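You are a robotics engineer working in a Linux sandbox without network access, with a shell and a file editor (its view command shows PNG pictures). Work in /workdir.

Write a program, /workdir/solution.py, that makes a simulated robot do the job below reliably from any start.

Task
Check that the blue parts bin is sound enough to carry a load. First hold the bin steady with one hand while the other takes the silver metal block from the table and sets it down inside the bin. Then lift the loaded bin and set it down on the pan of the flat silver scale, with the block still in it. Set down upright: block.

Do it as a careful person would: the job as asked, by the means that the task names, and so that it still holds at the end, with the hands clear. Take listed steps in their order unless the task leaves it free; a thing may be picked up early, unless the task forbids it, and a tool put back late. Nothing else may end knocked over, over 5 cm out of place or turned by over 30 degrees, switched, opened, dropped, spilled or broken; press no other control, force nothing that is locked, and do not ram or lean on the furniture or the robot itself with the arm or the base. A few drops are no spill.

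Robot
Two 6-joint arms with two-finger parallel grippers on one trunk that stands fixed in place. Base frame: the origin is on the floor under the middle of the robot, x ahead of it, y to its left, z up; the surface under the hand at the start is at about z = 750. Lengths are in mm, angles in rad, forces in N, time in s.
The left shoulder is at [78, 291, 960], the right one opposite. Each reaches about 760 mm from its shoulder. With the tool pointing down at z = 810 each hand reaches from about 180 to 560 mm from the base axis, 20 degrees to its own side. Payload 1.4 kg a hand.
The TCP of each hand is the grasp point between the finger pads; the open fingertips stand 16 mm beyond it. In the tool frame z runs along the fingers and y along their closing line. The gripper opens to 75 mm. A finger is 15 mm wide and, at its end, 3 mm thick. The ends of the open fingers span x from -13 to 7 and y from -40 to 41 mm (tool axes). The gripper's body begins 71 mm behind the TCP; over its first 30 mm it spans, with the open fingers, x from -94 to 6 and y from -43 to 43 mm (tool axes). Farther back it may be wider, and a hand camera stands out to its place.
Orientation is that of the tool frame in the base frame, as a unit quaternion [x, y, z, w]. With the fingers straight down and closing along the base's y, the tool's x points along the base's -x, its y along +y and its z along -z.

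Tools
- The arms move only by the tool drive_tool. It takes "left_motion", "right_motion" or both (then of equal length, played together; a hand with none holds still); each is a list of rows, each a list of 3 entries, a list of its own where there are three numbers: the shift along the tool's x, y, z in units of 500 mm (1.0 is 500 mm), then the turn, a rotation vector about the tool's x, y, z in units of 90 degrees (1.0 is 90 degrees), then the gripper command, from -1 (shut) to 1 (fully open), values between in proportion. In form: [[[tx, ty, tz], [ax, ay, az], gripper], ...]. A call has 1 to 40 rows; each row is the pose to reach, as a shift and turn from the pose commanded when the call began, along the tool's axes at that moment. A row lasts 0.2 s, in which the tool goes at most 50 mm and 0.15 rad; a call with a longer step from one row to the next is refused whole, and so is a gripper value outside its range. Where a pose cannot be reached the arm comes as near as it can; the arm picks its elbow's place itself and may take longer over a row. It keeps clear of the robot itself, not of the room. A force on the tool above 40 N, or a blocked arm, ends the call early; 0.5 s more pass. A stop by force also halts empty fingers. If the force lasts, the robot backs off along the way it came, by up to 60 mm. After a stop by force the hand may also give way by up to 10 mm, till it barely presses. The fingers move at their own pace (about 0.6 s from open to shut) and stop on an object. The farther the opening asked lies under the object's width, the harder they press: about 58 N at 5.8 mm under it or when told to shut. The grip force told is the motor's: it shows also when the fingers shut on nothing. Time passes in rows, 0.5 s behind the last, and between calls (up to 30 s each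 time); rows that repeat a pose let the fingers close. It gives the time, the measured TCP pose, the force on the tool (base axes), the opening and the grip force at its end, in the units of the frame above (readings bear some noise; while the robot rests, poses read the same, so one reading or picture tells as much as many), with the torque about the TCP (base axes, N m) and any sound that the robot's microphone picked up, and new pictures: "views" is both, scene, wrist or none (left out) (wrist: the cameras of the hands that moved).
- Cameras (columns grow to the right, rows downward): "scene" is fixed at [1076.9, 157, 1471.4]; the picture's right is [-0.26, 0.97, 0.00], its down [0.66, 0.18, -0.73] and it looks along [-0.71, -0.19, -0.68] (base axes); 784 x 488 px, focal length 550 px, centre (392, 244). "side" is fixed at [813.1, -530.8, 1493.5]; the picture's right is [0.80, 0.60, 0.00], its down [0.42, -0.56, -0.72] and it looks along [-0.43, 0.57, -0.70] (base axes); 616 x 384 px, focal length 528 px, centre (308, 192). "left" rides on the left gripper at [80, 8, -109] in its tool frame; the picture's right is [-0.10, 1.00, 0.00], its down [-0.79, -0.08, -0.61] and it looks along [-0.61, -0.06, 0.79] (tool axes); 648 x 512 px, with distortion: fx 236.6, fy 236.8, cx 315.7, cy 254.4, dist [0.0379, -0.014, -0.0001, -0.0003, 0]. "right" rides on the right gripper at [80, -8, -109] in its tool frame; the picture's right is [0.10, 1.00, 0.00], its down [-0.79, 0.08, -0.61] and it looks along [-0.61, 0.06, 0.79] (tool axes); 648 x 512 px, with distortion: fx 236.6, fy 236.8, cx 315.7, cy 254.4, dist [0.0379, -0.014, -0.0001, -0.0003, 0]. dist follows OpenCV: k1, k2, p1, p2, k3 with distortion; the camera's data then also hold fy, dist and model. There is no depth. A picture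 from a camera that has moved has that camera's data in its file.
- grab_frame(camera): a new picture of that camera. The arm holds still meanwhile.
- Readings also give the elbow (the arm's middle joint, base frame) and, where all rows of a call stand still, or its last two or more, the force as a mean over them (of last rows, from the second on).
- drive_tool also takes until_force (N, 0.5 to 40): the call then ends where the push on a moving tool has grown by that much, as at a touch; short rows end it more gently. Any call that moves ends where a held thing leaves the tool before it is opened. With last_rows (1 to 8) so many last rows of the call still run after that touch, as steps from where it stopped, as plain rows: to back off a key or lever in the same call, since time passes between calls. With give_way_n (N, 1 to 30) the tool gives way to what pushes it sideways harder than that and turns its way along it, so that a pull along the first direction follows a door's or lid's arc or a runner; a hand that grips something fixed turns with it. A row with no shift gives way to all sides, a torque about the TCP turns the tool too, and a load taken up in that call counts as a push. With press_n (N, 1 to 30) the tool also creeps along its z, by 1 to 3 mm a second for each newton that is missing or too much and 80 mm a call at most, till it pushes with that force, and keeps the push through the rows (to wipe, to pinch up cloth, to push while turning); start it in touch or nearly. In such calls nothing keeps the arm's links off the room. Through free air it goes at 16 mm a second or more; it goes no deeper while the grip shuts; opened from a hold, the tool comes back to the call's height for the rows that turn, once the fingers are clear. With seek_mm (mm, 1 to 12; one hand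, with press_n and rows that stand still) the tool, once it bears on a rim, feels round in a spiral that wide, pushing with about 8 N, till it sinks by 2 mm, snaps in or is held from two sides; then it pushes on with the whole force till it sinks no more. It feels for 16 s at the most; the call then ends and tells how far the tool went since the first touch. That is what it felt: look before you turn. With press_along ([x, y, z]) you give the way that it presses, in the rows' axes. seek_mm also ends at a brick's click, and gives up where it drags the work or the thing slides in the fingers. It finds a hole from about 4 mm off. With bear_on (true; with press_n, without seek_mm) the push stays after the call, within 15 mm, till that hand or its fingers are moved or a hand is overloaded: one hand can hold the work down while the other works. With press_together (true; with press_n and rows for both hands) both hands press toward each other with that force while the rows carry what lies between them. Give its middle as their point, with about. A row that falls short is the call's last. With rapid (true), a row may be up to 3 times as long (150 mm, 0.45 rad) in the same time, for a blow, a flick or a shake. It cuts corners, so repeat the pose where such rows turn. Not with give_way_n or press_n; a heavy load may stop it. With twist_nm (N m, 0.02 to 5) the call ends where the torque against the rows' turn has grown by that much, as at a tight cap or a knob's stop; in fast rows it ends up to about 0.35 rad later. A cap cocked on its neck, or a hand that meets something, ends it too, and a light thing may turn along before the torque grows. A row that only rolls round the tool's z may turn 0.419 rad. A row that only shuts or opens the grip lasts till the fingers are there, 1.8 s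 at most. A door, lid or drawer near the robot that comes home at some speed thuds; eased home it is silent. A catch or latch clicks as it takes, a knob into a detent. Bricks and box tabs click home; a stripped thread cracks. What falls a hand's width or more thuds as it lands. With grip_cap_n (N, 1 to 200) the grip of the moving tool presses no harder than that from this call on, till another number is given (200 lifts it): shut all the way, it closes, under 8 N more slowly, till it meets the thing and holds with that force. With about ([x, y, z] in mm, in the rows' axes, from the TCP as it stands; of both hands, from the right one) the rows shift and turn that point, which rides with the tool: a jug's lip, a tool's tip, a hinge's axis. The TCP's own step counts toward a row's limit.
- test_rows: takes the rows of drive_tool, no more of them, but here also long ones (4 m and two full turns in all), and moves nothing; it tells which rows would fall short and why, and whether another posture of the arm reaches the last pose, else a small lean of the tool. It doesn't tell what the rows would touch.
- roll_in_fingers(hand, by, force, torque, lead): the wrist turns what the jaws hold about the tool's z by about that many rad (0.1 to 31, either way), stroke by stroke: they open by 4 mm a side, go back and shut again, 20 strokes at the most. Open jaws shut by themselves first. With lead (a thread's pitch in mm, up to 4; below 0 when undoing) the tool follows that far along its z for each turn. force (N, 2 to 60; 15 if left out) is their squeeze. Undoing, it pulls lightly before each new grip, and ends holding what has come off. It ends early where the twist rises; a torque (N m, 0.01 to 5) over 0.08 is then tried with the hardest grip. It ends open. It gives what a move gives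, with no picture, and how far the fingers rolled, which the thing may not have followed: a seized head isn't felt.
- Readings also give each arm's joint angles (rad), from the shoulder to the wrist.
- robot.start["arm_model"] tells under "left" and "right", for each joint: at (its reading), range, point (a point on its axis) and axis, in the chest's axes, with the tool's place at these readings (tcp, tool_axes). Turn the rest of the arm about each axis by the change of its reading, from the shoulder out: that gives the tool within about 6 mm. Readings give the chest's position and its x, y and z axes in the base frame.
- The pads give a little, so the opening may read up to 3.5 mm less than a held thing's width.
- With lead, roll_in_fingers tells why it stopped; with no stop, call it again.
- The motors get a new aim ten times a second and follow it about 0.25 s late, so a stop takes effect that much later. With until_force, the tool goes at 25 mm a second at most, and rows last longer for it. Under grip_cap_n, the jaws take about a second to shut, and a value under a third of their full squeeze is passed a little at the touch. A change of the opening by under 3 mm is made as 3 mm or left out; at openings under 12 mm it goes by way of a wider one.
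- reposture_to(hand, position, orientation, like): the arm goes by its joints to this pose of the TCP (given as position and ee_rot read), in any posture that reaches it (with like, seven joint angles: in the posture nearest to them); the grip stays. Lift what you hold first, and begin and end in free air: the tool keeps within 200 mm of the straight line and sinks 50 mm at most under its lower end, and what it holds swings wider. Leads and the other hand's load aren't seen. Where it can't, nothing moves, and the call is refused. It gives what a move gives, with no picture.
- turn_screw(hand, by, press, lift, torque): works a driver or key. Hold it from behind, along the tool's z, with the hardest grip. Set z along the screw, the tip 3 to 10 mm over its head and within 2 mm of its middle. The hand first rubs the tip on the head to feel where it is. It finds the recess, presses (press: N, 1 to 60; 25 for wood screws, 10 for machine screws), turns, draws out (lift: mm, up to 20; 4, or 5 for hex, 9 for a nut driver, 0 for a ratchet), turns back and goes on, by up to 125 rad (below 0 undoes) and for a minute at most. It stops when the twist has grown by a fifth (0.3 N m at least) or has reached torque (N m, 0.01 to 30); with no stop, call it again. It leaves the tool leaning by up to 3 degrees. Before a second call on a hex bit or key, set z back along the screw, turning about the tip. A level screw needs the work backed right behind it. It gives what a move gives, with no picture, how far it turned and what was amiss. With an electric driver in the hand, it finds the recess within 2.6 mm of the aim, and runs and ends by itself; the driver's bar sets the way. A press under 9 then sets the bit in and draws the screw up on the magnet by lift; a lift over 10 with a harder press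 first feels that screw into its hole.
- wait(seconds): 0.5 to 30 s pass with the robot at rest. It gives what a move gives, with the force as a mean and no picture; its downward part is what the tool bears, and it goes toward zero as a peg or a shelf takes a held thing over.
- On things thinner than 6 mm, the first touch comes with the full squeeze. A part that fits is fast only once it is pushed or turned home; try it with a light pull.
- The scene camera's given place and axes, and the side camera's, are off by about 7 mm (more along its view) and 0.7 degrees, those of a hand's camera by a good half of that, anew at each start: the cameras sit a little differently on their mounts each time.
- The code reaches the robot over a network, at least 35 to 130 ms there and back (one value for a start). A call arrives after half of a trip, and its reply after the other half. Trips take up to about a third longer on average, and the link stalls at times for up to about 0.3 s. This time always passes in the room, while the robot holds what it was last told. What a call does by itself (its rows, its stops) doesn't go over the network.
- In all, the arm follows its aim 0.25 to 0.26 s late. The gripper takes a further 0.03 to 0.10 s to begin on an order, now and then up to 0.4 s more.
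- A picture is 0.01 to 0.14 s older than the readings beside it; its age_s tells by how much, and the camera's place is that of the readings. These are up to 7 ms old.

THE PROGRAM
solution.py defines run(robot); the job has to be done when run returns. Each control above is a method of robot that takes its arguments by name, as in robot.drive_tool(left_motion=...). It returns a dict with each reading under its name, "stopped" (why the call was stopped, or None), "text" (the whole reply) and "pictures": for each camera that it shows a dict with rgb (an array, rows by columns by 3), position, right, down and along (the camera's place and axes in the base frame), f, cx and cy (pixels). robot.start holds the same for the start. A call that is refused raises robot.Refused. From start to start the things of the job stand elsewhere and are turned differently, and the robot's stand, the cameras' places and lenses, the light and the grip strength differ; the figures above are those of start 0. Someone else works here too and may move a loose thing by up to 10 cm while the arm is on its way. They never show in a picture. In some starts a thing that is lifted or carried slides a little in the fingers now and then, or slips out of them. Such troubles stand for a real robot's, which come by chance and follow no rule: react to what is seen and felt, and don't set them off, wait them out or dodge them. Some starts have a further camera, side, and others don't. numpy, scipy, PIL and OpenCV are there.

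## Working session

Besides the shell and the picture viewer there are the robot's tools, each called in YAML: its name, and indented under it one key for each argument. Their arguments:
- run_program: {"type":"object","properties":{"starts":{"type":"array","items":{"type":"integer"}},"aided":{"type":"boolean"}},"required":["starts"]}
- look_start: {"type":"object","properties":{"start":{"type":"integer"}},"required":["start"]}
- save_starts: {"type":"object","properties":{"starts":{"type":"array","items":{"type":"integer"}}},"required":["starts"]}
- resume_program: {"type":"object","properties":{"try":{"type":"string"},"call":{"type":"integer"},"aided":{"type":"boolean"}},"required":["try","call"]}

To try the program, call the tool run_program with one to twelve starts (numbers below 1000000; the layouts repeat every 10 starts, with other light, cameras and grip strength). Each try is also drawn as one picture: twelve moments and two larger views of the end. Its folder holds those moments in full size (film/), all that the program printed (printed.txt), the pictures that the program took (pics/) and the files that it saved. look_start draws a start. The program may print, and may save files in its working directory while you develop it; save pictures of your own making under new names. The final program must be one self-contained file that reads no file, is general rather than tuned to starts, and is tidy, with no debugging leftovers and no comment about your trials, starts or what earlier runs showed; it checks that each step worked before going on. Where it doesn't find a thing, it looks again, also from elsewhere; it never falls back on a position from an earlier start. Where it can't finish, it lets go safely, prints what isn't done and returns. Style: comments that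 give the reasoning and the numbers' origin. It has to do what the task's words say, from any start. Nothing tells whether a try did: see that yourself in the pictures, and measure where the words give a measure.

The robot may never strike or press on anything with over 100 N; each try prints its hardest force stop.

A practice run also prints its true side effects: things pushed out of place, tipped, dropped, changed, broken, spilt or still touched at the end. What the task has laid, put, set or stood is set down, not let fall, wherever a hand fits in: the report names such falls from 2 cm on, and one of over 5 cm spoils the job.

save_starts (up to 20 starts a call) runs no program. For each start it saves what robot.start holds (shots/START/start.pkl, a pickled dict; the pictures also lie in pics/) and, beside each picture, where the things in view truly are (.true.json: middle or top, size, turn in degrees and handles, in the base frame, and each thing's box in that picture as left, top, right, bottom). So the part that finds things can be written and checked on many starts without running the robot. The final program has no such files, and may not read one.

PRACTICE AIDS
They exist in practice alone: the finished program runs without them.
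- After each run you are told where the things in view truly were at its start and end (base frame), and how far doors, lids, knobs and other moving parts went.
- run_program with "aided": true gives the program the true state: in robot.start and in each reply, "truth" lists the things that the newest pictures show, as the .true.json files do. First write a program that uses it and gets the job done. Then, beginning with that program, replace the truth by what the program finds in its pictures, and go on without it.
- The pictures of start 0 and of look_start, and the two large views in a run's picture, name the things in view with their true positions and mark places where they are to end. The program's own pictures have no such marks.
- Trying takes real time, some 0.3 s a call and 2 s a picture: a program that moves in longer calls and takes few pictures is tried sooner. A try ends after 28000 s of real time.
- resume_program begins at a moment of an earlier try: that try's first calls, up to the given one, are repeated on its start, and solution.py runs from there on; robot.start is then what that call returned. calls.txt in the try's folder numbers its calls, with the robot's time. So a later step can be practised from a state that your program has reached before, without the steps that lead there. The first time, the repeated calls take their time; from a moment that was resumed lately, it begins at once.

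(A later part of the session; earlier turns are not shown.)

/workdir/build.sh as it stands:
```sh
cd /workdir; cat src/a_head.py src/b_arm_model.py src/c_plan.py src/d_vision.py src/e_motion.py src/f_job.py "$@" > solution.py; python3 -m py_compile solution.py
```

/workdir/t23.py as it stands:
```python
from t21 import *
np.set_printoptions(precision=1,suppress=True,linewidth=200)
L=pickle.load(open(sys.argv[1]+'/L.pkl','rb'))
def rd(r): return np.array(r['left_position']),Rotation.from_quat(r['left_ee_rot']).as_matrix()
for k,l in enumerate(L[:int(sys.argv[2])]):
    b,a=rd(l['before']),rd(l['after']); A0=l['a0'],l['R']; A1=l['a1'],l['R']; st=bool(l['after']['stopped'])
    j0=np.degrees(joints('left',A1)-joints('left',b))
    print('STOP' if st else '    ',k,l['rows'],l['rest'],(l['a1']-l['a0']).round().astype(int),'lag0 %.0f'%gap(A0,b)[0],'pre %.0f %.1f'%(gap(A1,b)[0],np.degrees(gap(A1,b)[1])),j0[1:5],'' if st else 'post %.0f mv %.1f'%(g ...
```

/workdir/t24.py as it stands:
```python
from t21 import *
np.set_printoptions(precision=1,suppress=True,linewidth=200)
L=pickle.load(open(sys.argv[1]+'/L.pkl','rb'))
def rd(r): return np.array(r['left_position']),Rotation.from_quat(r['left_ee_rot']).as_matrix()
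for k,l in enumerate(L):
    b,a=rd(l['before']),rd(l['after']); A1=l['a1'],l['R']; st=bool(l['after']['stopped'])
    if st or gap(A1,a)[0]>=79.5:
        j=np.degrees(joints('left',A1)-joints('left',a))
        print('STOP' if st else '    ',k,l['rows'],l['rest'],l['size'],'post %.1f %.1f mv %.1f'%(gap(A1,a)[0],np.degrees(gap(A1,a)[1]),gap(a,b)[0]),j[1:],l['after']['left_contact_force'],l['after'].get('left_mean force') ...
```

```bash
cd /workdir && cat runs/016_start15/printed.txt; export OMP_NUM_THREADS=1 OPENBLAS_NUM_THREADS=1; sh build.sh; python3 t24.py runs/015_start32 | cut -c1-110 | awk '/STOP/ || $6>=88' | head; python3 t23.py runs/016_start15 999 > v/o.txt; grep STOP -B1 v/o.txt | grep -v '^--' | cut -c1-100 | head -40; sort -k1,1 v/o.txt | awk '{for(i=1;i<=NF;i++) if($i=="post") print $(i+1)}' | sort -n | awk '{a[NR]=$1} END{print a[1],a[int(NR/4)],a[int(NR/2)],a[int(3*NR/4)],a[NR]}'
```

```text
170 21
     0 4 3 [4 4 5] lag0 65 pre 70 12.4 [-3.  -3.1 -5.7 -1.5] post 72 mv 3.5 
STOP 1 1 0 [-7 -4  0] lag0 72 pre 71 13.0 [-3.5 -2.2 -6.6  0.2]  row 1 
STOP 2 1 3 [-2 -6  5] lag0 74 pre 80 14.3 [-2.8 -3.9 -6.8  0.2]  row 4 
     4 1 0 [-14  23  13] lag0 66 pre 71 13.2 [-8.   1.1 -5.5 -2.3] post 63 mv 23.0 
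STOP 5 2 3 [  6   3 -13] lag0 63 pre 52 13.1 [ -1.6   0.6 -11.5  -2.1]  row 5 
     14 1 1 [  0 -14   5] lag0 73 pre 83 14.0 [-1.  -5.8 -6.2  1.2] post 63 mv 21.2 
STOP 15 1 0 [  3 -11 -28] lag0 63 pre 48 12.9 [  2.1   0.4 -14.4   0.7]  row 1 
     17 2 1 [ 0 -2  2] lag0 67 pre 69 13.6 [-2.8 -2.4 -7.3 -0.2] post 69 mv 2.8 
STOP 18 1 1 [ 2 -3 -7] lag0 69 pre 64 13.7 [-1.6 -1.9 -9.1 -0.3]  row 2 
     20 1 3 [-1  2 -2] lag0 72 pre 70 14.4 [-3.1 -1.5 -8.9 -0.5] post 68 mv 1.2 
STOP 21 2 0 [  0  -8 -12] lag0 68 pre 61 14.1 [ -0.7  -1.  -11.4   0.5]  row 2 
     29 1 1 [-3  8 13] lag0 66 pre 75 13.4 [-4.1 -3.3 -5.1 -1.1] post 73 mv 7.9 
STOP 30 4 3 [-1  0 -3] lag0 73 pre 70 14.2 [-2.6 -2.3 -8.5 -0.8]  row 7 
STOP 31 2 0 [-1  4 -7] lag0 69 pre 61 13.9 [-2.8 -0.4 -9.9 -1.1]  row 2 
     35 2 3 [-4  3  6] lag0 67 pre 70 13.8 [-3.8 -2.1 -6.8 -0.4] post 67 mv 4.8 
STOP 36 2 1 [  2   2 -15] lag0 67 pre 54 13.9 [ -1.8   0.6 -11.7  -1. ]  row 3 
     44 4 1 [-1 -1  3] lag0 65 pre 68 13.4 [-2.  -3.  -7.1  0.3] post 66 mv 2.7 
STOP 45 2 3 [ 5 11 -9] lag0 66 pre 57 13.4 [ -2.2  -0.3 -10.   -1.8]  row 5 
     54 1 0 [0 0 0] lag0 66 pre 66 14.0 [-1.6 -2.4 -8.9 -0.2] post 66 mv 0.1 
STOP 55 4 3 [1 3 0] lag0 66 pre 65 14.0 [-1.8 -2.2 -9.  -0.6]  row 7 
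     58 4 0 [ 3 14  3] lag0 64 pre 64 13.0 [-3.5 -1.3 -7.4 -1.8] post 64 mv 10.2 
STOP 59 4 1 [ 1  0 -3] lag0 64 pre 61 13.1 [-3.  -1.  -8.2 -0.8]  row 5 
     60 1 3 [0 0 0] lag0 71 pre 71 14.1 [-2.7 -2.8 -7.5 -0.4] post 71 mv 0.2 
STOP 61 4 1 [ 10  10 -26] lag0 71 pre 49 14.1 [ -1.3   2.  -14.1  -2.7]  row 5 
     65 4 1 [-1  0  8] lag0 65 pre 73 13.4 [-3.5 -3.  -6.  -0.8] post 75 mv 3.9 
STOP 66 4 0 [ 1  3 -1] lag0 75 pre 74 14.4 [-3.3 -2.5 -7.8 -1.2]  row 4 
     70 4 0 [-2  1 -2] lag0 64 pre 62 13.0 [-3.2 -1.3 -7.8 -0.9] post 62 mv 1.4 
STOP 71 1 0 [  6   9 -11] lag0 62 pre 52 13.0 [ -2.6   0.7 -10.6  -2.8]  row 1 
     80 2 3 [ 0 -2 -2] lag0 70 pre 68 13.5 [-2.5 -2.5 -7.9 -1.3] post 68 mv 0.1 
STOP 81 2 3 [ -7   0 -29] lag0 68 pre 40 13.5 [ -2.4   4.2 -14.6  -0.5]  row 5 
     87 2 0 [0 0 0] lag0 63 pre 64 13.0 [-1.6 -2.7 -7.6 -0.2] post 63 mv 0.1 
STOP 88 2 1 [  3   2 -15] lag0 63 pre 51 13.0 [ -0.8   0.  -11.2  -0.7]  row 3 
     91 1 0 [ 5 13 -6] lag0 67 pre 60 13.7 [-2.7 -0.5 -9.8 -2.3] post 64 mv 9.7 
STOP 92 4 0 [-1 -2 -2] lag0 64 pre 63 13.6 [-2.3 -1.4 -9.1 -0.4]  row 4 
STOP 93 1 3 [  3   2 -15] lag0 69 pre 56 13.7 [ -1.7  -0.1 -11.   -1.6]  row 4 
STOP 94 4 0 [ 9 12  0] lag0 69 pre 70 14.1 [-3.  -1.9 -8.5 -3.6]  row 4 
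STOP 95 2 3 [0 0 0] lag0 69 pre 69 13.9 [-2.5 -2.4 -8.  -1.2]  row 5 
52 61 64 67 75
```

```bash
cd /workdir && cut -c1-170 runs/010_start13/log.txt | head -60
```

```text
0 0s see_bin 1.07 (414 -49 813 y-159 t0) [413 -61 812 y-160 t0] sc ri[-1,4,-2,-1,2,1]
0 0s see_scale 1.18 (672 91 768 y-135 t0) [677 72 768 y-135 t0] sc le
0 0s see_block 0.45 (582 174 768 y-103 t90) [228 -272 787 y118 t0] sc
2 15s look_at True left [450.   0. 750.] [0. 0. 1.]
5 15s see_block 0.66 (583 173 768 y-106 t90) [228 -272 787 y118 t0] sc ri[-3,4,-3,-2,3,2]
7 30s look_at True left [596.1 160.5 768. ] [ 0.5 -0.5  0.7]
9 30s see_block 0.60 (560 146 768 y7 t90) [228 -272 787 y118 t0] sc le[-6,14,5,3,1,2]
11 43s look_at True right [596.1 160.5 768. ] [ 0.5 -0.5  0.7]
13 43s see_block 0.43 (558 148 768 y-160 t90) [228 -272 787 y118 t0] sc
14 48s find_top known False (583 173 768 y-106 t90) [228 -272 787 y118 t0]
17 52s see_bin 0.61 (402 -51 813 y-158 t0) [413 -61 812 y-160 t0] ri[-4,7,-8,-2,2,3]
20 55s see_bin 0.56 (404 -56 813 y-158 t0) [413 -61 812 y-160 t0] ri[-5,7,-6,-2,1,3]
23 62s take bin right open 2.6 grip [ 71.5  18.8 102.6] 57
25 62s see_bin 0.76 (427 -60 813 y-158 t0) [414 -61 813 y-160 t0] le[-2,6,1,0,0,2]
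28 67s see_block 0.43 (584 174 768 y-37 t90) [228 -272 787 y118 t0] sc
31 69s see_block 0.00 None [228 -272 787 y118 t0] 
## Trouble: the block is out of sight.
35 76s see_bin 0.72 (410 -73 813 y-161 t0) [414 -60 812 y-160 t0] le[-1,-1,0,0,0,-1]
35 76s see_scale inf (672 91 768 y-135 t0) [677 72 768 y-135 t0] 
35 76s see_block 0.44 (362 19 772 y105 t90) [228 -272 787 y118 t0] le[-1,-2,-1,0,0,-1]
36 85s look_at True left [584.4 174.2 787.5] [0. 0. 1.]
38 85s see_block 0.46 (569 77 768 y42 t90) [228 -272 787 y118 t0] le[0,0,1,-3,2,0]
40 99s look_at True left [450.   0. 750.] [0. 0. 1.]
42 99s see_block 0.46 (583 173 768 y-58 t90) [228 -272 787 y118 t0] sc
44 112s look_at True left [620. 150. 750.] [0. 0. 1.]
46 112s see_block 0.44 (420 55 768 y-163 t90) [228 -272 787 y118 t0] le[-1,-2,0,0,-3,-1]
48 125s look_at True left [ 330. -250.  750.] [0. 0. 1.]
50 125s see_block 0.44 (583 173 768 y24 t90) [228 -272 787 y118 t0] sc
52 138s look_at True left [330. 250. 750.] [0. 0. 1.]
54 138s see_block 0.44 (583 173 768 y-20 t90) [228 -272 787 y118 t0] sc
55 147s look_at False left [ 600. -220.  750.] [0. 0. 1.]
## Trouble: the block can't be loaded, and there is no better place for the bin.
57 147s see_bin 0.74 (425 -69 813 y-158 t0) [414 -61 812 y-160 t0] le[1,-1,-1,0,0,1]
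57 147s see_scale inf (672 91 768 y-135 t0) [677 72 768 y-135 t0] 
57 147s see_block 0.43 (400 31 772 y106 t90) [228 -272 787 y118 t0] le[1,-1,-2,0,0,1]
58 155s look_at True left [584.4 174.2 787.5] [0. 0. 1.]
60 155s see_block 0.44 (359 35 768 y-80 t90) [228 -272 787 y118 t0] sc
62 170s look_at True left [450.   0. 750.] [0. 0. 1.]
64 170s see_block 0.45 (583 173 768 y122 t90) [228 -272 787 y118 t0] sc
66 185s look_at True left [620. 150. 750.] [0. 0. 1.]
68 185s see_block 0.46 (568 121 768 y104 t90) [228 -272 787 y118 t0] le[1,0,-1,-2,-1,1]
69 192s look_at False left [ 330. -250.  750.] [0. 0. 1.]
70 201s look_at True left [330. 250. 750.] [0. 0. 1.]
72 201s see_block 0.43 (583 173 768 y149 t90) [228 -272 787 y118 t0] sc
73 210s look_at False left [ 600. -220.  750.] [0. 0. 1.]
## Trouble: the block can't be loaded, and there is no better place for the bin.
75 210s see_bin 0.72 (417 -70 813 y-160 t0) [414 -61 812 y-160 t0] le[0,0,-1,0,-1,0]
75 210s see_scale inf (672 91 768 y-135 t0) [677 72 768 y-135 t0] 
75 210s see_block 0.45 (363 20 772 y174 t90) [228 -272 787 y118 t0] le[0,0,-1,0,-1,0]
76 218s look_at True left [584.4 174.2 787.5] [0. 0. 1.]
78 218s see_block 0.46 (562 91 768 y31 t90) [228 -272 787 y118 t0] le[1,1,2,-2,2,0]
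80 233s look_at True left [450.   0. 750.] [0. 0. 1.]
82 233s see_block 0.44 (583 173 768 y-90 t90) [228 -272 787 y118 t0] sc
84 248s look_at True left [620. 150. 750.] [0. 0. 1.]
86 248s see_block 0.00 None [228 -272 787 y118 t0] 
87 256s look_at False left [ 330. -250.  750.] [0. 0. 1.]
88 264s look_at True left [330. 250. 750.] [0. 0. 1.]
90 264s see_block 0.44 (583 173 768 y-70 t90) [228 -272 787 y118 t0] sc
91 273s look_at False left [ 600. -220.  750.] [0. 0. 1.]
## Trouble: the block can't be loaded, and there is no better place for the bin.
```

```bash
cd /workdir && cat src/d_vision.py
```

```text
# ---------------------------------------------------------------- seeing

def sample(image, pixels):
    """Bilinear values of a one-channel image at an array of (column, row)."""
    return map_coordinates(image, [pixels[..., 1], pixels[..., 0]], order=1, mode="nearest")


def corrected(pose, error, pivot):
    """The pose after a small correction: a shift, and a turn about pivot (six numbers)."""
    axes = turn(error[3:])
    return pivot + axes @ (pose[0] - pivot) + error[:3], axes @ pose[1]


def spread(shift, angle):
    return np.r_[[shift] * 3, [angle] * 3]


class View:
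    """A picture, the camera that took it, and how far that camera is off its given pose."""

    def __init__(self, camera, picture, error, leeway, pivot=None):
        self.camera = camera
        self.given = np.array(picture["position"]), np.array([picture[k] for k in ("right", "down", "along")]).T
        self.error, self.expected, self.leeway = np.array(error), np.array(error), leeway
        self.pivot = self.given[0] if pivot is None else pivot
        self.focal = np.array([picture["f"], picture.get("fy", picture["f"])])
        self.centre = np.array([picture["cx"], picture["cy"]])
        self.distortion = np.array(picture.get("dist", np.zeros(5)), float)
        rgb = cv2.GaussianBlur(np.asarray(picture["rgb"], np.float32), (0, 0), 0.8)
        self.size = np.array(rgb.shape[1::-1])
        self.light = np.log(rgb.mean(2) + 15)
        # One number parts the three materials in light and in shade: the wooden table
        # is at 0.12 to 0.3, bare metal near 0 and the bin at -0.3 to -0.6.
        self.warmth = (rgb[..., 0] - rgb[..., 2]) / (rgb[..., 0] + rgb[..., 2] + 20)
        self.blue = np.clip((-self.warmth - 0.12) / 0.2, 0, 1)
        # The same against the light of the neighbourhood: here a blurred edge stays in its place.
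        self.chill = (rgb[..., 2] - rgb[..., 0]) / cv2.GaussianBlur(rgb[..., 0] + rgb[..., 2] + 20, (0, 0), 5)
        self.open = np.ones(self.light.shape, bool)  # where nothing known stands in the way
        # Cameras differ in colour cast and exposure, so metal is told from the table as this one sees it.
        x, y = combinations(np.arange(250, 700, 10), np.arange(-400, 200, 10))
        pixels = self.project(np.c_[x, y, np.full(len(x), TABLE_Z)])
        table = pixels[self.look_up(self.warmth, pixels) > 0.04]
        wood_warmth = np.median(np.r_[self.look_up(self.warmth, table), 0.1])
        wood_light = np.median(np.r_[self.look_up(self.light, table), 4.0])
        grey = np.clip(2.5 - 3.3 * self.warmth / wood_warmth, 0, 1) * np.clip((self.warmth + 0.24) / 0.08, 0, 1)
        # A metal top mirrors the ceiling: it has at least 0.6 of the table's light, dark plastic under 0.5.
        self.metal = grey * np.clip((self.light - wood_light + 0.7) / 0.2, 0, 1)
        self.wood = self.warmth > 0.7 * wood_warmth
        self.other = np.maximum(1 - grey, rgb[..., 0] > 248)  # over-exposed, wood is as white as metal

    @property
    def pose(self):
        return corrected(self.given, self.error, self.pivot)

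    def project(self, points, pose=None):
        q = to_local(pose or self.pose, points)
        flat = q[..., :2] / np.maximum(q[..., 2:], 1e-3)  # what is behind lands far outside
        r2 = np.minimum(flat[..., :1] ** 2 + flat[..., 1:] ** 2, 3.5)  # the picture's corners are at 3.1
        return flat * (1 + r2 * (self.distortion[0] + r2 * self.distortion[1])) * self.focal + self.centre

    def rays(self, pixels):
        """Unit vectors along the lines of sight of these pixels."""
        flat = cv2.undistortPoints(((pixels - self.centre) / self.focal).reshape(-1, 1, 2), np.eye(3), self.distortion)
        rays = np.c_[flat[:, 0], np.ones(len(flat))] @ self.pose[1].T
        return rays / np.linalg.norm(rays, axis=1, keepdims=True)

    def mask(self, test):
        """Where a test of the lines of sight holds, tried at every fourth pixel."""
        pixels = np.stack(np.meshgrid(*[np.arange(1.5, n, 4) for n in self.size]), axis=-1)
        return cv2.resize(test(self.rays(pixels)).reshape(pixels.shape[:2]).astype(np.uint8), tuple(self.size)) > 0

    def hide(self, centres, radii):
        """Leave out what these balls cover."""
        centres = centres - self.pose[0]
        tangent2 = (centres**2).sum(1) - radii**2
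        centres, tangents = centres[tangent2 > 0], np.sqrt(tangent2[tangent2 > 0])
        self.open = self.open & ~self.mask(lambda rays: (rays @ centres.T > tangents).any(1))

    def behind(self, bin_pose, z):
        """A copy that also leaves out where the bin, if given, hides things at height z."""
        view, eye = copy(self), self.pose[0]
        if bin_pose is not None:
            covered = self.mask(lambda rays: bin_hits(bin_pose, eye, rays) * -rays[:, 2] < eye[2] - z) & (self.blue > 0.5)
            view.open = self.open & (cv2.dilate(covered.astype(np.uint8), np.ones((5, 5), np.uint8)) == 0)
        return view

    def magnification(self, point):
        return self.focal[0] / np.linalg.norm(point - self.pose[0])

    def doubt(self, point):
        """By how many mm the camera may misplace this point."""
        return np.hypot(self.leeway[0], self.leeway[3] * np.linalg.norm(point - self.pose[0]))

    def align(self, seen, pose):
        """Correct the camera so that what it has seen at one pose is at the other."""
        place, axes = compose(compose(pose, inverse(seen)), self.pose)
        axes = axes @ self.given[1].T
        self.error = np.r_[place - self.pivot - axes @ (self.given[0] - self.pivot), turn_vector(axes)]

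    def look_up(self, image, pixels):
        """Nearest values of an image; zero outside the picture and behind the robot."""
        column, row = (np.clip(pixels[..., k] + 1.5, 0, self.size[k] + 1).astype(int) for k in (0, 1))
        return np.pad(image * self.open, 1)[row, column]

    def shows(self, pixels):
        return self.look_up(self.open, pixels)

    def grain(self, shape, blur):
        """Per pixel, a complex number whose angle is twice that of the edge there; its size is 1 at a clear edge."""
        total, energy = 0, 0
        for image in [self.blue] if shape is BIN_SHAPE else [self.light, 3 * self.chill]:
            image = cv2.GaussianBlur(image, (0, 0), blur)
            slope = (cv2.Sobel(image, -1, 1, 0) + 1j * cv2.Sobel(image, -1, 0, 1)) * blur / 8
            total, energy = total - slope**2, energy + np.abs(slope) ** 2
        return total / (energy + 0.04**2)


CROSS = np.array([(0, 0), (1, 0), (-1, 0), (0, 1), (0, -1)])
BIN_CORE = np.c_[40 * CROSS, np.full(len(CROSS), 30)]


class Shape:
    """Points along a thing's edges, each with the edge's direction and the normals of the two faces there."""

    def __init__(self, edges, step, half=None, foot=0.0):
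        """half gives the half sizes of a flat metal top and its height; foot is the height of the table."""
        rows = []
        for start, end, *normals in edges:
            way = np.subtract(end, start)
            length = np.linalg.norm(way)
            count = max(round(length / step), 1)
            rows += [(start + way * (k + 0.5) / count, way / length, *normals) for k in range(count)]
        self.points, self.directions, *self.normals = np.array(rows, float).transpose(1, 0, 2)
        self.weights, self.core = np.ones(len(rows)), BIN_CORE
        if half is not None:
            self.core = np.c_[0.7 * half[:2].min() * CROSS, np.full(len(CROSS), half[2])]
            # Upright metal faces mirror the table and fade into it; a top mirrors the ceiling.
            self.weights += 2 * (self.points[:, 2] > half[2] - 1e-3)
            signs = np.array([(x, y) for x in (-1, 0, 1) for y in (-1, 0, 1) if x or y])
            self.top = np.c_[0.65 * signs * half[:2], np.full(8, half[2])]
            self.around = np.c_[signs * (half[:2] + 25), np.full(8, foot)]


def box_edges(corner):
    """The twelve edges of a box; corner gives the corner that belongs to three signs."""
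    edges = []
    for axis, first, second in itertools.product(range(3), (-1, 1), (-1, 1)):
        along, a, b = np.roll(np.eye(3), -axis, axis=0)
        a, b = first * a, second * b
        edges.append((corner(a + b - along), corner(a + b + along), a, b))
    return edges


def bin_point(x, y, z, inset=0.0):
    """The point of the bin's outside at height z; x and y run from -1 to 1."""
    half = BIN_FOOT + (BIN_TOP - BIN_FOOT) * z / BIN_HEIGHT
    return np.array([x * (half[0] - inset), y * half[1], z])


def bin_model():
    """The bin's edges, and its walls as quadrilaterals."""
    top, low = BIN_HEIGHT, BIN_FRONT_HEIGHT
    edges = [edge for edge in box_edges(lambda s: bin_point(s[0], s[1], top * (s[2] > 0)))
             if not (edge[2][1] < 0 and edge[3][2] > 0)]  # no rim over the front
    edges.append((bin_point(-1, -1, low, BIN_POST), bin_point(1, -1, low, BIN_POST), (0, -1, 0), UP))
    walls = [[bin_point(x, y, 0) for x, y in ((-1, -1), (1, -1), (1, 1), (-1, 1))]]
    for y, high in ((-1, low), (1, top)):
        walls.append([bin_point(x, y, z) for x, z in ((-1, 0), (1, 0), (1, high), (-1, high))])
    for x in (-1, 1):
        post = [bin_point(x, -1, z, inset) for z, inset in ((low, BIN_POST), (top, BIN_POST), (top, 0), (low, 0))]
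        walls += [post, [bin_point(x, y, z) for y, z in ((-1, 0), (1, 0), (1, top), (-1, top))]]
        edges.append((post[0], post[1], (0, -1, 0), UP))
    shape = Shape(edges, 12)
    # In a search the white label on the front would pass for the table under its foot.
    shape.weights[(shape.points[:, 1] < 1 - BIN_FOOT[1]) & (shape.points[:, 2] < 1)] = 0
    return shape, np.array(walls)


def scale_model():
    """The straight parts of the edge of the scale's plate."""
    edges = []
    for normal, along in ((np.roll([s, 0], k), np.roll([0, 1], k)) for s in (-1, 1) for k in (0, 1)):
        start, end = (np.r_[normal * SCALE + s * along * (SCALE - SCALE_CORNER), SCALE_HEIGHT] for s in (-1, 1))
        edges.append((start, end, UP, UP))
    return Shape(edges, 12, np.r_[SCALE, SCALE_HEIGHT])


def block_model(half):
    return Shape(box_edges(lambda signs: signs * half), 7, half, -half[2])


BIN_SHAPE, BIN_WALLS = bin_model()
SCALE_SHAPE = scale_model()
BLOCK_SHAPE, LYING_SHAPE = block_model(BLOCK), block_model(BLOCK[[0, 2, 1]])


def bin_hits(bin_pose, eye, rays):
    """For each ray from eye, after how many of its lengths it meets the bin (inf if it does not)."""
    eye, rays = to_local(bin_pose, eye), rays @ bin_pose[1]
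    corners = BIN_WALLS - eye
    normals = np.cross(corners[:, 1] - corners[:, 0], corners[:, 2] - corners[:, 1])
    sides = np.einsum("wck,nk->nwc", np.cross(corners, np.roll(corners, -1, axis=1)), rays)
    depth = (normals * corners[:, 0]).sum(1) / (rays @ normals.T + 1e-9)
    inside = (sides > 0).all(2) | (sides < 0).all(2)
    return np.where(inside & (depth > 0), depth, np.inf).min(1)


def colour_scores(view, shape, places, axes):
    """For arrays of poses, how surely the thing's top is metal and the table around it is not."""
    top, around = (view.project(places[:, None] + points @ axes.transpose(0, 2, 1)) for points in (shape.top, shape.around))
    metal, other = (view.look_up(image, pixels).sum(1) / np.maximum(view.shows(pixels).sum(1), 3)
                    for image, pixels in ((view.metal, top), (view.other, around)))
    return np.clip(2.5 * metal - 1.25, 0, 1) * np.clip(4 * other - 0.6, 0, 1)


def edge_scores(view, shape, places, axes, blur):
    """For arrays of poses, how much of the thing's visible edges the picture shows (1 at best)."""
    grain, scores = view.grain(shape, blur), [np.zeros(0)]
    for first in range(0, len(places), 1000):  # in batches, to bound the memory
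        place, back = places[first:first + 1000, None], axes[first:first + 1000].transpose(0, 2, 1)
        points = place + shape.points @ back
        eye = ((view.pose[0] - place) @ back.transpose(0, 2, 1))[:, 0]
        a, b = (eye @ normals.T > (shape.points * normals).sum(1) for normals in shape.normals)
        pixels = view.project(points)
        way = (view.project(points + shape.directions @ back) - pixels).view(complex)[..., 0] + 1e-9
        # Within the bin all is blue, so only its outline counts.
        length = np.minimum(np.abs(way), 5) * shape.weights * (a ^ b if shape is BIN_SHAPE else a | b)
        match = (view.look_up(grain, pixels) * way.conj() / way).real
        # A hidden edge is neither for nor against a pose; it counts half as a missing one.
        scores.append((match * length).sum(1) / ((1 + view.shows(pixels)) / 2 * length + 1e-6).sum(1))
    return np.concatenate(scores)


def find_edges(view, shape, pose, reach):
    """Look across the thing's visible edges, up to reach pixels each way, for the edge in the picture.

    Gives the points looked from (thing's frame), the direction across, the pixel found and its weight.
    """
    eye, points = view.pose[0], to_world(pose, shape.points)
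    if shape is BIN_SHAPE:
        # On the outline, a ray passing 2 mm aside meets the bin on one side only.
        aside = np.cross(points - eye, shape.directions @ pose[1].T)
        aside *= 2 / np.linalg.norm(aside, axis=1, keepdims=True)
        a, b = (np.isfinite(bin_hits(pose, eye, points + s * aside - eye)) for s in (1, -1))
        used, sign = a ^ b, np.where(a, 1, -1)
    else:
        sight = to_local(pose, eye) - shape.points
        used, sign = np.any([(sight * normals).sum(1) > 0 for normals in shape.normals], axis=0), 1
    pixels = view.project(points)
    way = view.project(points + shape.directions @ pose[1].T) - pixels
    across = (sign * np.array([-way[:, 1], way[:, 0]]) / (np.linalg.norm(way, axis=1) + 1e-9)).T
    used &= view.shows(pixels - 3 * across) & view.shows(pixels + 3 * across)
    pixels, across = pixels[used], across[used]

    offsets = np.arange(-reach - 1.0, reach + 1.1, 0.5)
    line = pixels[:, None] + offsets[:, None] * across[:, None]
    light, chill = (profile[:, 4:] - profile[:, :-4] for profile in (sample(view.light, line), sample(view.chill, line)))
    strength = np.hypot(light, 3 * chill)
    if shape is BIN_SHAPE:  # a step towards blue; seen at a slant, a wall mirrors the table and looks grey
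        before, after = (sample(view.warmth, line[:, 2:-2] + s * across[:, None]) for s in (-3, 3))
        strength = 3 * np.maximum(chill, 0) * ((before > -0.2) & (after < 0.03) & (before - after > 0.1))
    strength *= view.shows(line[:, 2:-2])
    peaks = np.pad((strength[:, 1:-1] >= strength[:, :-2]) & (strength[:, 1:-1] > strength[:, 2:]), ((0, 0), (1, 1)))
    clear = peaks * strength**2 / (strength**2 + 0.1**2)
    best = (clear * np.exp(-(offsets[2:-2] / reach) ** 2)).argmax(1)
    rows = np.arange(len(best))
    return shape.points[used], across, line[rows, best + 2], clear[rows, best]


def fit(things, views, reaches=(10, 7, 5, 3, 2, 2)):
    """Move things and cameras, each within its leeway, till the edges lie on those in the pictures.

    things are (shape, pose, leeway). Gives their poses and the share of each one's edges
    found in each view; the views keep their new errors. Edges are sought within reaches (mm).
    """
    prior = np.array([np.zeros(6)] * len(things) + [view.expected for view in views])
    leeway = np.array([thing[2] for thing in things] + [view.leeway for view in views])
    state = np.array([np.zeros(6)] * len(things) + [view.error for view in views])
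    shares = np.zeros((len(things), len(views)))
    for span in reaches:
        normal, gradient = np.eye(state.size), ((prior - state) / leeway).ravel()
        for (t, (shape, start, _)), (v, view) in itertools.product(enumerate(things), enumerate(views, len(things))):
            reach = round(np.clip(span * view.magnification(start[0]), 3, 30))
            local, across, found, weight = find_edges(view, shape, corrected(start, state[t], start[0]), reach)

            def misses(change):
                points = to_world(corrected(start, state[t] + change[:6], start[0]), local)
                camera = corrected(view.given, state[v] + change[6:], view.pivot)
                return ((found - view.project(points, camera)) * across).sum(1)

            miss = misses(np.zeros(12))
            slopes = np.array([(miss - misses(change)) * 100 for change in np.diag(np.r_[leeway[t], leeway[v]]) / 100])
            shares[t, v - len(things)] = (weight * (np.abs(miss) < 1.6)).sum() / (len(miss) + 5)
            # Far misses are mostly other edges. The errors of neighbouring points go together,
            # so each counts as good to 2 pixels only.
            weight = weight / (1 + (2 * miss / reach) ** 2) ** 2 / 2**2
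            index = np.r_[6 * t:6 * t + 6, 6 * v:6 * v + 6]
            normal[np.ix_(index, index)] += slopes * weight @ slopes.T
            gradient[index] += slopes * weight @ miss
        state += np.linalg.solve(normal, gradient).reshape(-1, 6) * leeway
        for view, error in zip(views, state[len(things):]):
            view.error = error.copy()
    return [corrected(pose, error, pose[0]) for (_, pose, _), error in zip(things, state)], shares


def search(shape, views, base, reach, step, turns, allowed=None):
    """Try the thing at shifts of up to reach and at turns about the vertical, from the pose base.

    Finds the pose that the views together like best, and gives for each view the
    score and the pose of its own best match within its camera's leeway of that.
    """
    offsets = step * np.arange(-(reach // step), reach // step + 1.0)
    dx, dy, index = combinations(offsets, offsets, np.arange(len(turns)))
    places, axes = base[0] + np.c_[dx, dy, 0 * dx], (yawed(turns) @ base[1])[index]
    spots = places[::len(turns)]
    free = allowed(spots) if allowed else True
    expected = np.linalg.norm(spots - base[0], axis=1) < 35
    size, total, volumes = (len(offsets), len(offsets), len(turns)), 0, []
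    for view in views:
        # First the cheap test: however it is turned, the thing's core has its colour.
        # Near where it is expected, the core may as well be hidden.
        pixels = view.project(spots[:, None] + shape.core)
        core = view.look_up(view.blue if shape is BIN_SHAPE else view.metal, pixels).sum(1)
        likely = core >= 0.5 * ~expected + 0.55 * view.shows(pixels).sum(1)
        tried = np.flatnonzero(np.repeat(free & likely, len(turns)))
        colours = np.ones(len(tried)) if shape is BIN_SHAPE else colour_scores(view, shape, places[tried], axes[tried])
        alive, volume = tried[colours > 0], np.zeros(len(places))
        blur = np.clip(0.5 * step * view.magnification(base[0]), 1.3, 6)  # half a step of the search
        volume[alive] = colours[colours > 0] * edge_scores(view, shape, places[alive], axes[alive], blur)
        cells = 2 * round(1.5 * view.doubt(base[0]) / step) + 1
        volumes.append((volume.reshape(size), (cells, cells, 3)))
        # Any picture has chance matches of about 0.25; only what is beyond that adds up.
        excess = np.maximum(volume - 0.25, 0).reshape(size)
        total = total + maximum_filter(excess, (cells, cells, 3), mode="wrap") + excess / cells**2
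    best, mark, matches = total.argmax(), np.zeros(size, bool), []
    mark.flat[best] = True
    for volume, cells in volumes:
        own = np.where(maximum_filter(mark, cells, mode="wrap"), volume, -1).argmax()
        matches.append((volume.flat[own], (places[own], axes[own])))
    return matches


Sighting = namedtuple("Sighting", "score pose views")
NOTHING = Sighting(0.0, None, [])
SEEN = 0.42  # true matches score 0.45 to 0.9, chance ones up to 0.4
QUARTER_TURNS, END_OVER_END = yawed(np.arange(4) * np.pi / 2), turn([np.pi, 0, 0])
LEVEL = np.array([20, 20, 0.01, 1e-4, 1e-4, 0.2])  # leeway of a thing that rests on something level


def best_of(sightings):
    return max(sightings, key=lambda sighting: sighting.score)


def search_camera(shape, view, pose):
    """Try many errors of a camera, ever closer round the best; gives the best score and where the thing then seems to be.

    A hand's camera may be tipped by several degrees, which no level pose of a large thing close by makes up for.
    """
    draws, best = np.random.default_rng(0).standard_normal((800, 6)), np.zeros(6)
    for width, blur in ((1.3, 6), (0.5, 3.5), (0.2, 2)):
        errors = best + width * view.leeway * draws
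        axes = turn(errors[:, 3:])
        places, axes = view.pivot + axes @ (pose[0] - view.pivot) + errors[:, :3], axes @ pose[1]
        scores = edge_scores(view, shape, places, axes, blur) - 0.006 * ((errors / view.leeway) ** 2).sum(1)
        best = errors[scores.argmax()]
    return scores.max(), corrected(pose, best, view.pivot)


def locate(shape, views, base, reach, step, turns, allowed=None):
    """Search for a thing, then fit it and the cameras that see it. The score adds up over these views."""
    matches = search(shape, views, base, reach, step, np.asarray(turns) * DEG, allowed)
    trust = [score**3 / view.doubt(base[0]) * (score > SEEN) for view, (score, _) in zip(views, matches)]
    if not max(trust):
        return NOTHING
    pose, seen, total = matches[np.argmax(trust)][1], [], 0.25
    for view, (score, own) in zip(views, matches):
        if shape is BIN_SHAPE and view.camera in OTHER:
            score, own = search_camera(shape, view, pose)
        if score > SEEN:
            seen.append(copy(view))
            seen[-1].align(own, pose)
            total += score - 0.25
    (pose,), _ = fit([(shape, pose, LEVEL)], seen)
    return Sighting(total, pose, seen)


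def display_first(views, scale):
    """The scale's outline is the same both ways round; the end with display and button has far more edges."""
    x, y = combinations(np.arange(-40.0, 66.0, 4.0), np.arange(-98.0, -73.0, 4.0))
    strip, votes = np.c_[x, y, np.full(len(x), SCALE_HEIGHT)], 0.0
    for view in views:
        busy = np.abs(view.grain(SCALE_SHAPE, 1.0))
        for way in (1, -1):
            pixels = view.project(to_world(scale, strip * [way, way, 1]))
            votes += way * (view.look_up(busy, pixels) - 0.12 * view.shows(pixels)).sum()
    return scale if votes > 0 else (scale[0], scale[1] @ yawed(np.pi))


def scale_uncovered(views, scale):
    """The largest share of the scale's plate in place of which one of the views shows wood."""
    x, y = combinations(*(np.linspace(-half, half, 12) for half in SCALE - 12))
    plate = to_world(scale, np.c_[x, y, np.full(len(x), SCALE_HEIGHT)])
    return max(view.look_up(view.wood, view.project(plate)).mean() for view in views)


def same_way(found, before):
    """Of the eight frames that fit the found block, the one that goes best with its pose before."""
    top = before[1][:, 2]
    if abs(top @ found[1][:, 2]) < 0.5:  # the upper end of a toppled block points the way it went
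        top = np.sign(top[2]) * (found[0] - before[0]) * [1, 1, 0] + UP
    axes = found[1] if top @ found[1][:, 2] > 0 else found[1] @ END_OVER_END
    return found[0], max(axes @ QUARTER_TURNS, key=lambda axes: np.trace(axes.T @ before[1]))


def long_faces(block):
    """The poses of the block's four long faces: origin in the face's middle, y its outward normal."""
    return [(block[0] + BLOCK[1] * axes[:, 1], axes) for axes in block[1] @ QUARTER_TURNS]


def read_face(view, face):
    """How much of the variation on a long face a label explains: above zero towards +z, below towards -z.

    The label is a lighter or darker patch with a dark line of text. None where the face is not well seen.
    """
    sight = to_local(face, view.pose[0])
    squareness = sight[1] / np.linalg.norm(sight)
    detail = squareness * view.magnification(face[0])  # pixels per mm
    x, z = combinations(np.arange(-14.0, 15.0), np.arange(-21.0, 22.0))
    pixels = view.project(to_world(face, np.c_[x, 0 * x, z]))
    if squareness < 0.35 or detail < 0.2 or view.shows(pixels).mean() < 0.95:
        return None
    light, plain = sample(view.light, pixels), [np.ones(len(x)), x, z, z**2]

    def regress(columns):
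        weights = np.linalg.lstsq(np.transpose(columns), light, rcond=None)[0]
        return weights, np.mean((light - weights @ columns) ** 2)

    def patch(half, middle):  # as blurred as in the picture
        return np.prod([1 + np.tanh((h - np.abs(q)) * detail) for h, q in zip(half, (x, z - middle))], axis=0) / 4

    variation, scores = regress(plain)[1], [0.0]
    for end, off in itertools.product((1, -1), (-3, -1.5, 0, 1.5, 3)):  # the pose may be off by some mm
        weights, rest = regress(plain + [patch(half, end * LABEL_RISE + off) for half in (LABEL, LABEL_TEXT)])
        if weights[-1] < 0:
            scores.append(end * (variation - rest) / (variation + 0.015**2))  # 0.015: the pictures' grain
    return max(scores, key=abs)


def follow(shape, views, guesses, leeway):
    """Fit a thing that may be off the ground from each of these poses, the likeliest first; the score is the share of edges found."""
    best = NOTHING
    for guess in guesses:
        copies = [copy(view) for view in views]
        (pose,), shares = fit([(shape, guess, leeway)], copies, (24, 18, 13, 10, 7, 5, 3, 2))
        score = np.sort(shares[0])[-2:].mean()  # one view of several may have it hidden
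        if score > best.score + 0.04:
            best = Sighting(score, pose, copies)
    return best


def shows_table(views, points):
    """For an array of points at the table's height, whether one of the views has wood there."""
    return np.any([view.look_up(view.other * (view.warmth > -0.02) * (view.warmth < 0.4), view.project(points)) > 0.6
                   for view in views], axis=0)
```

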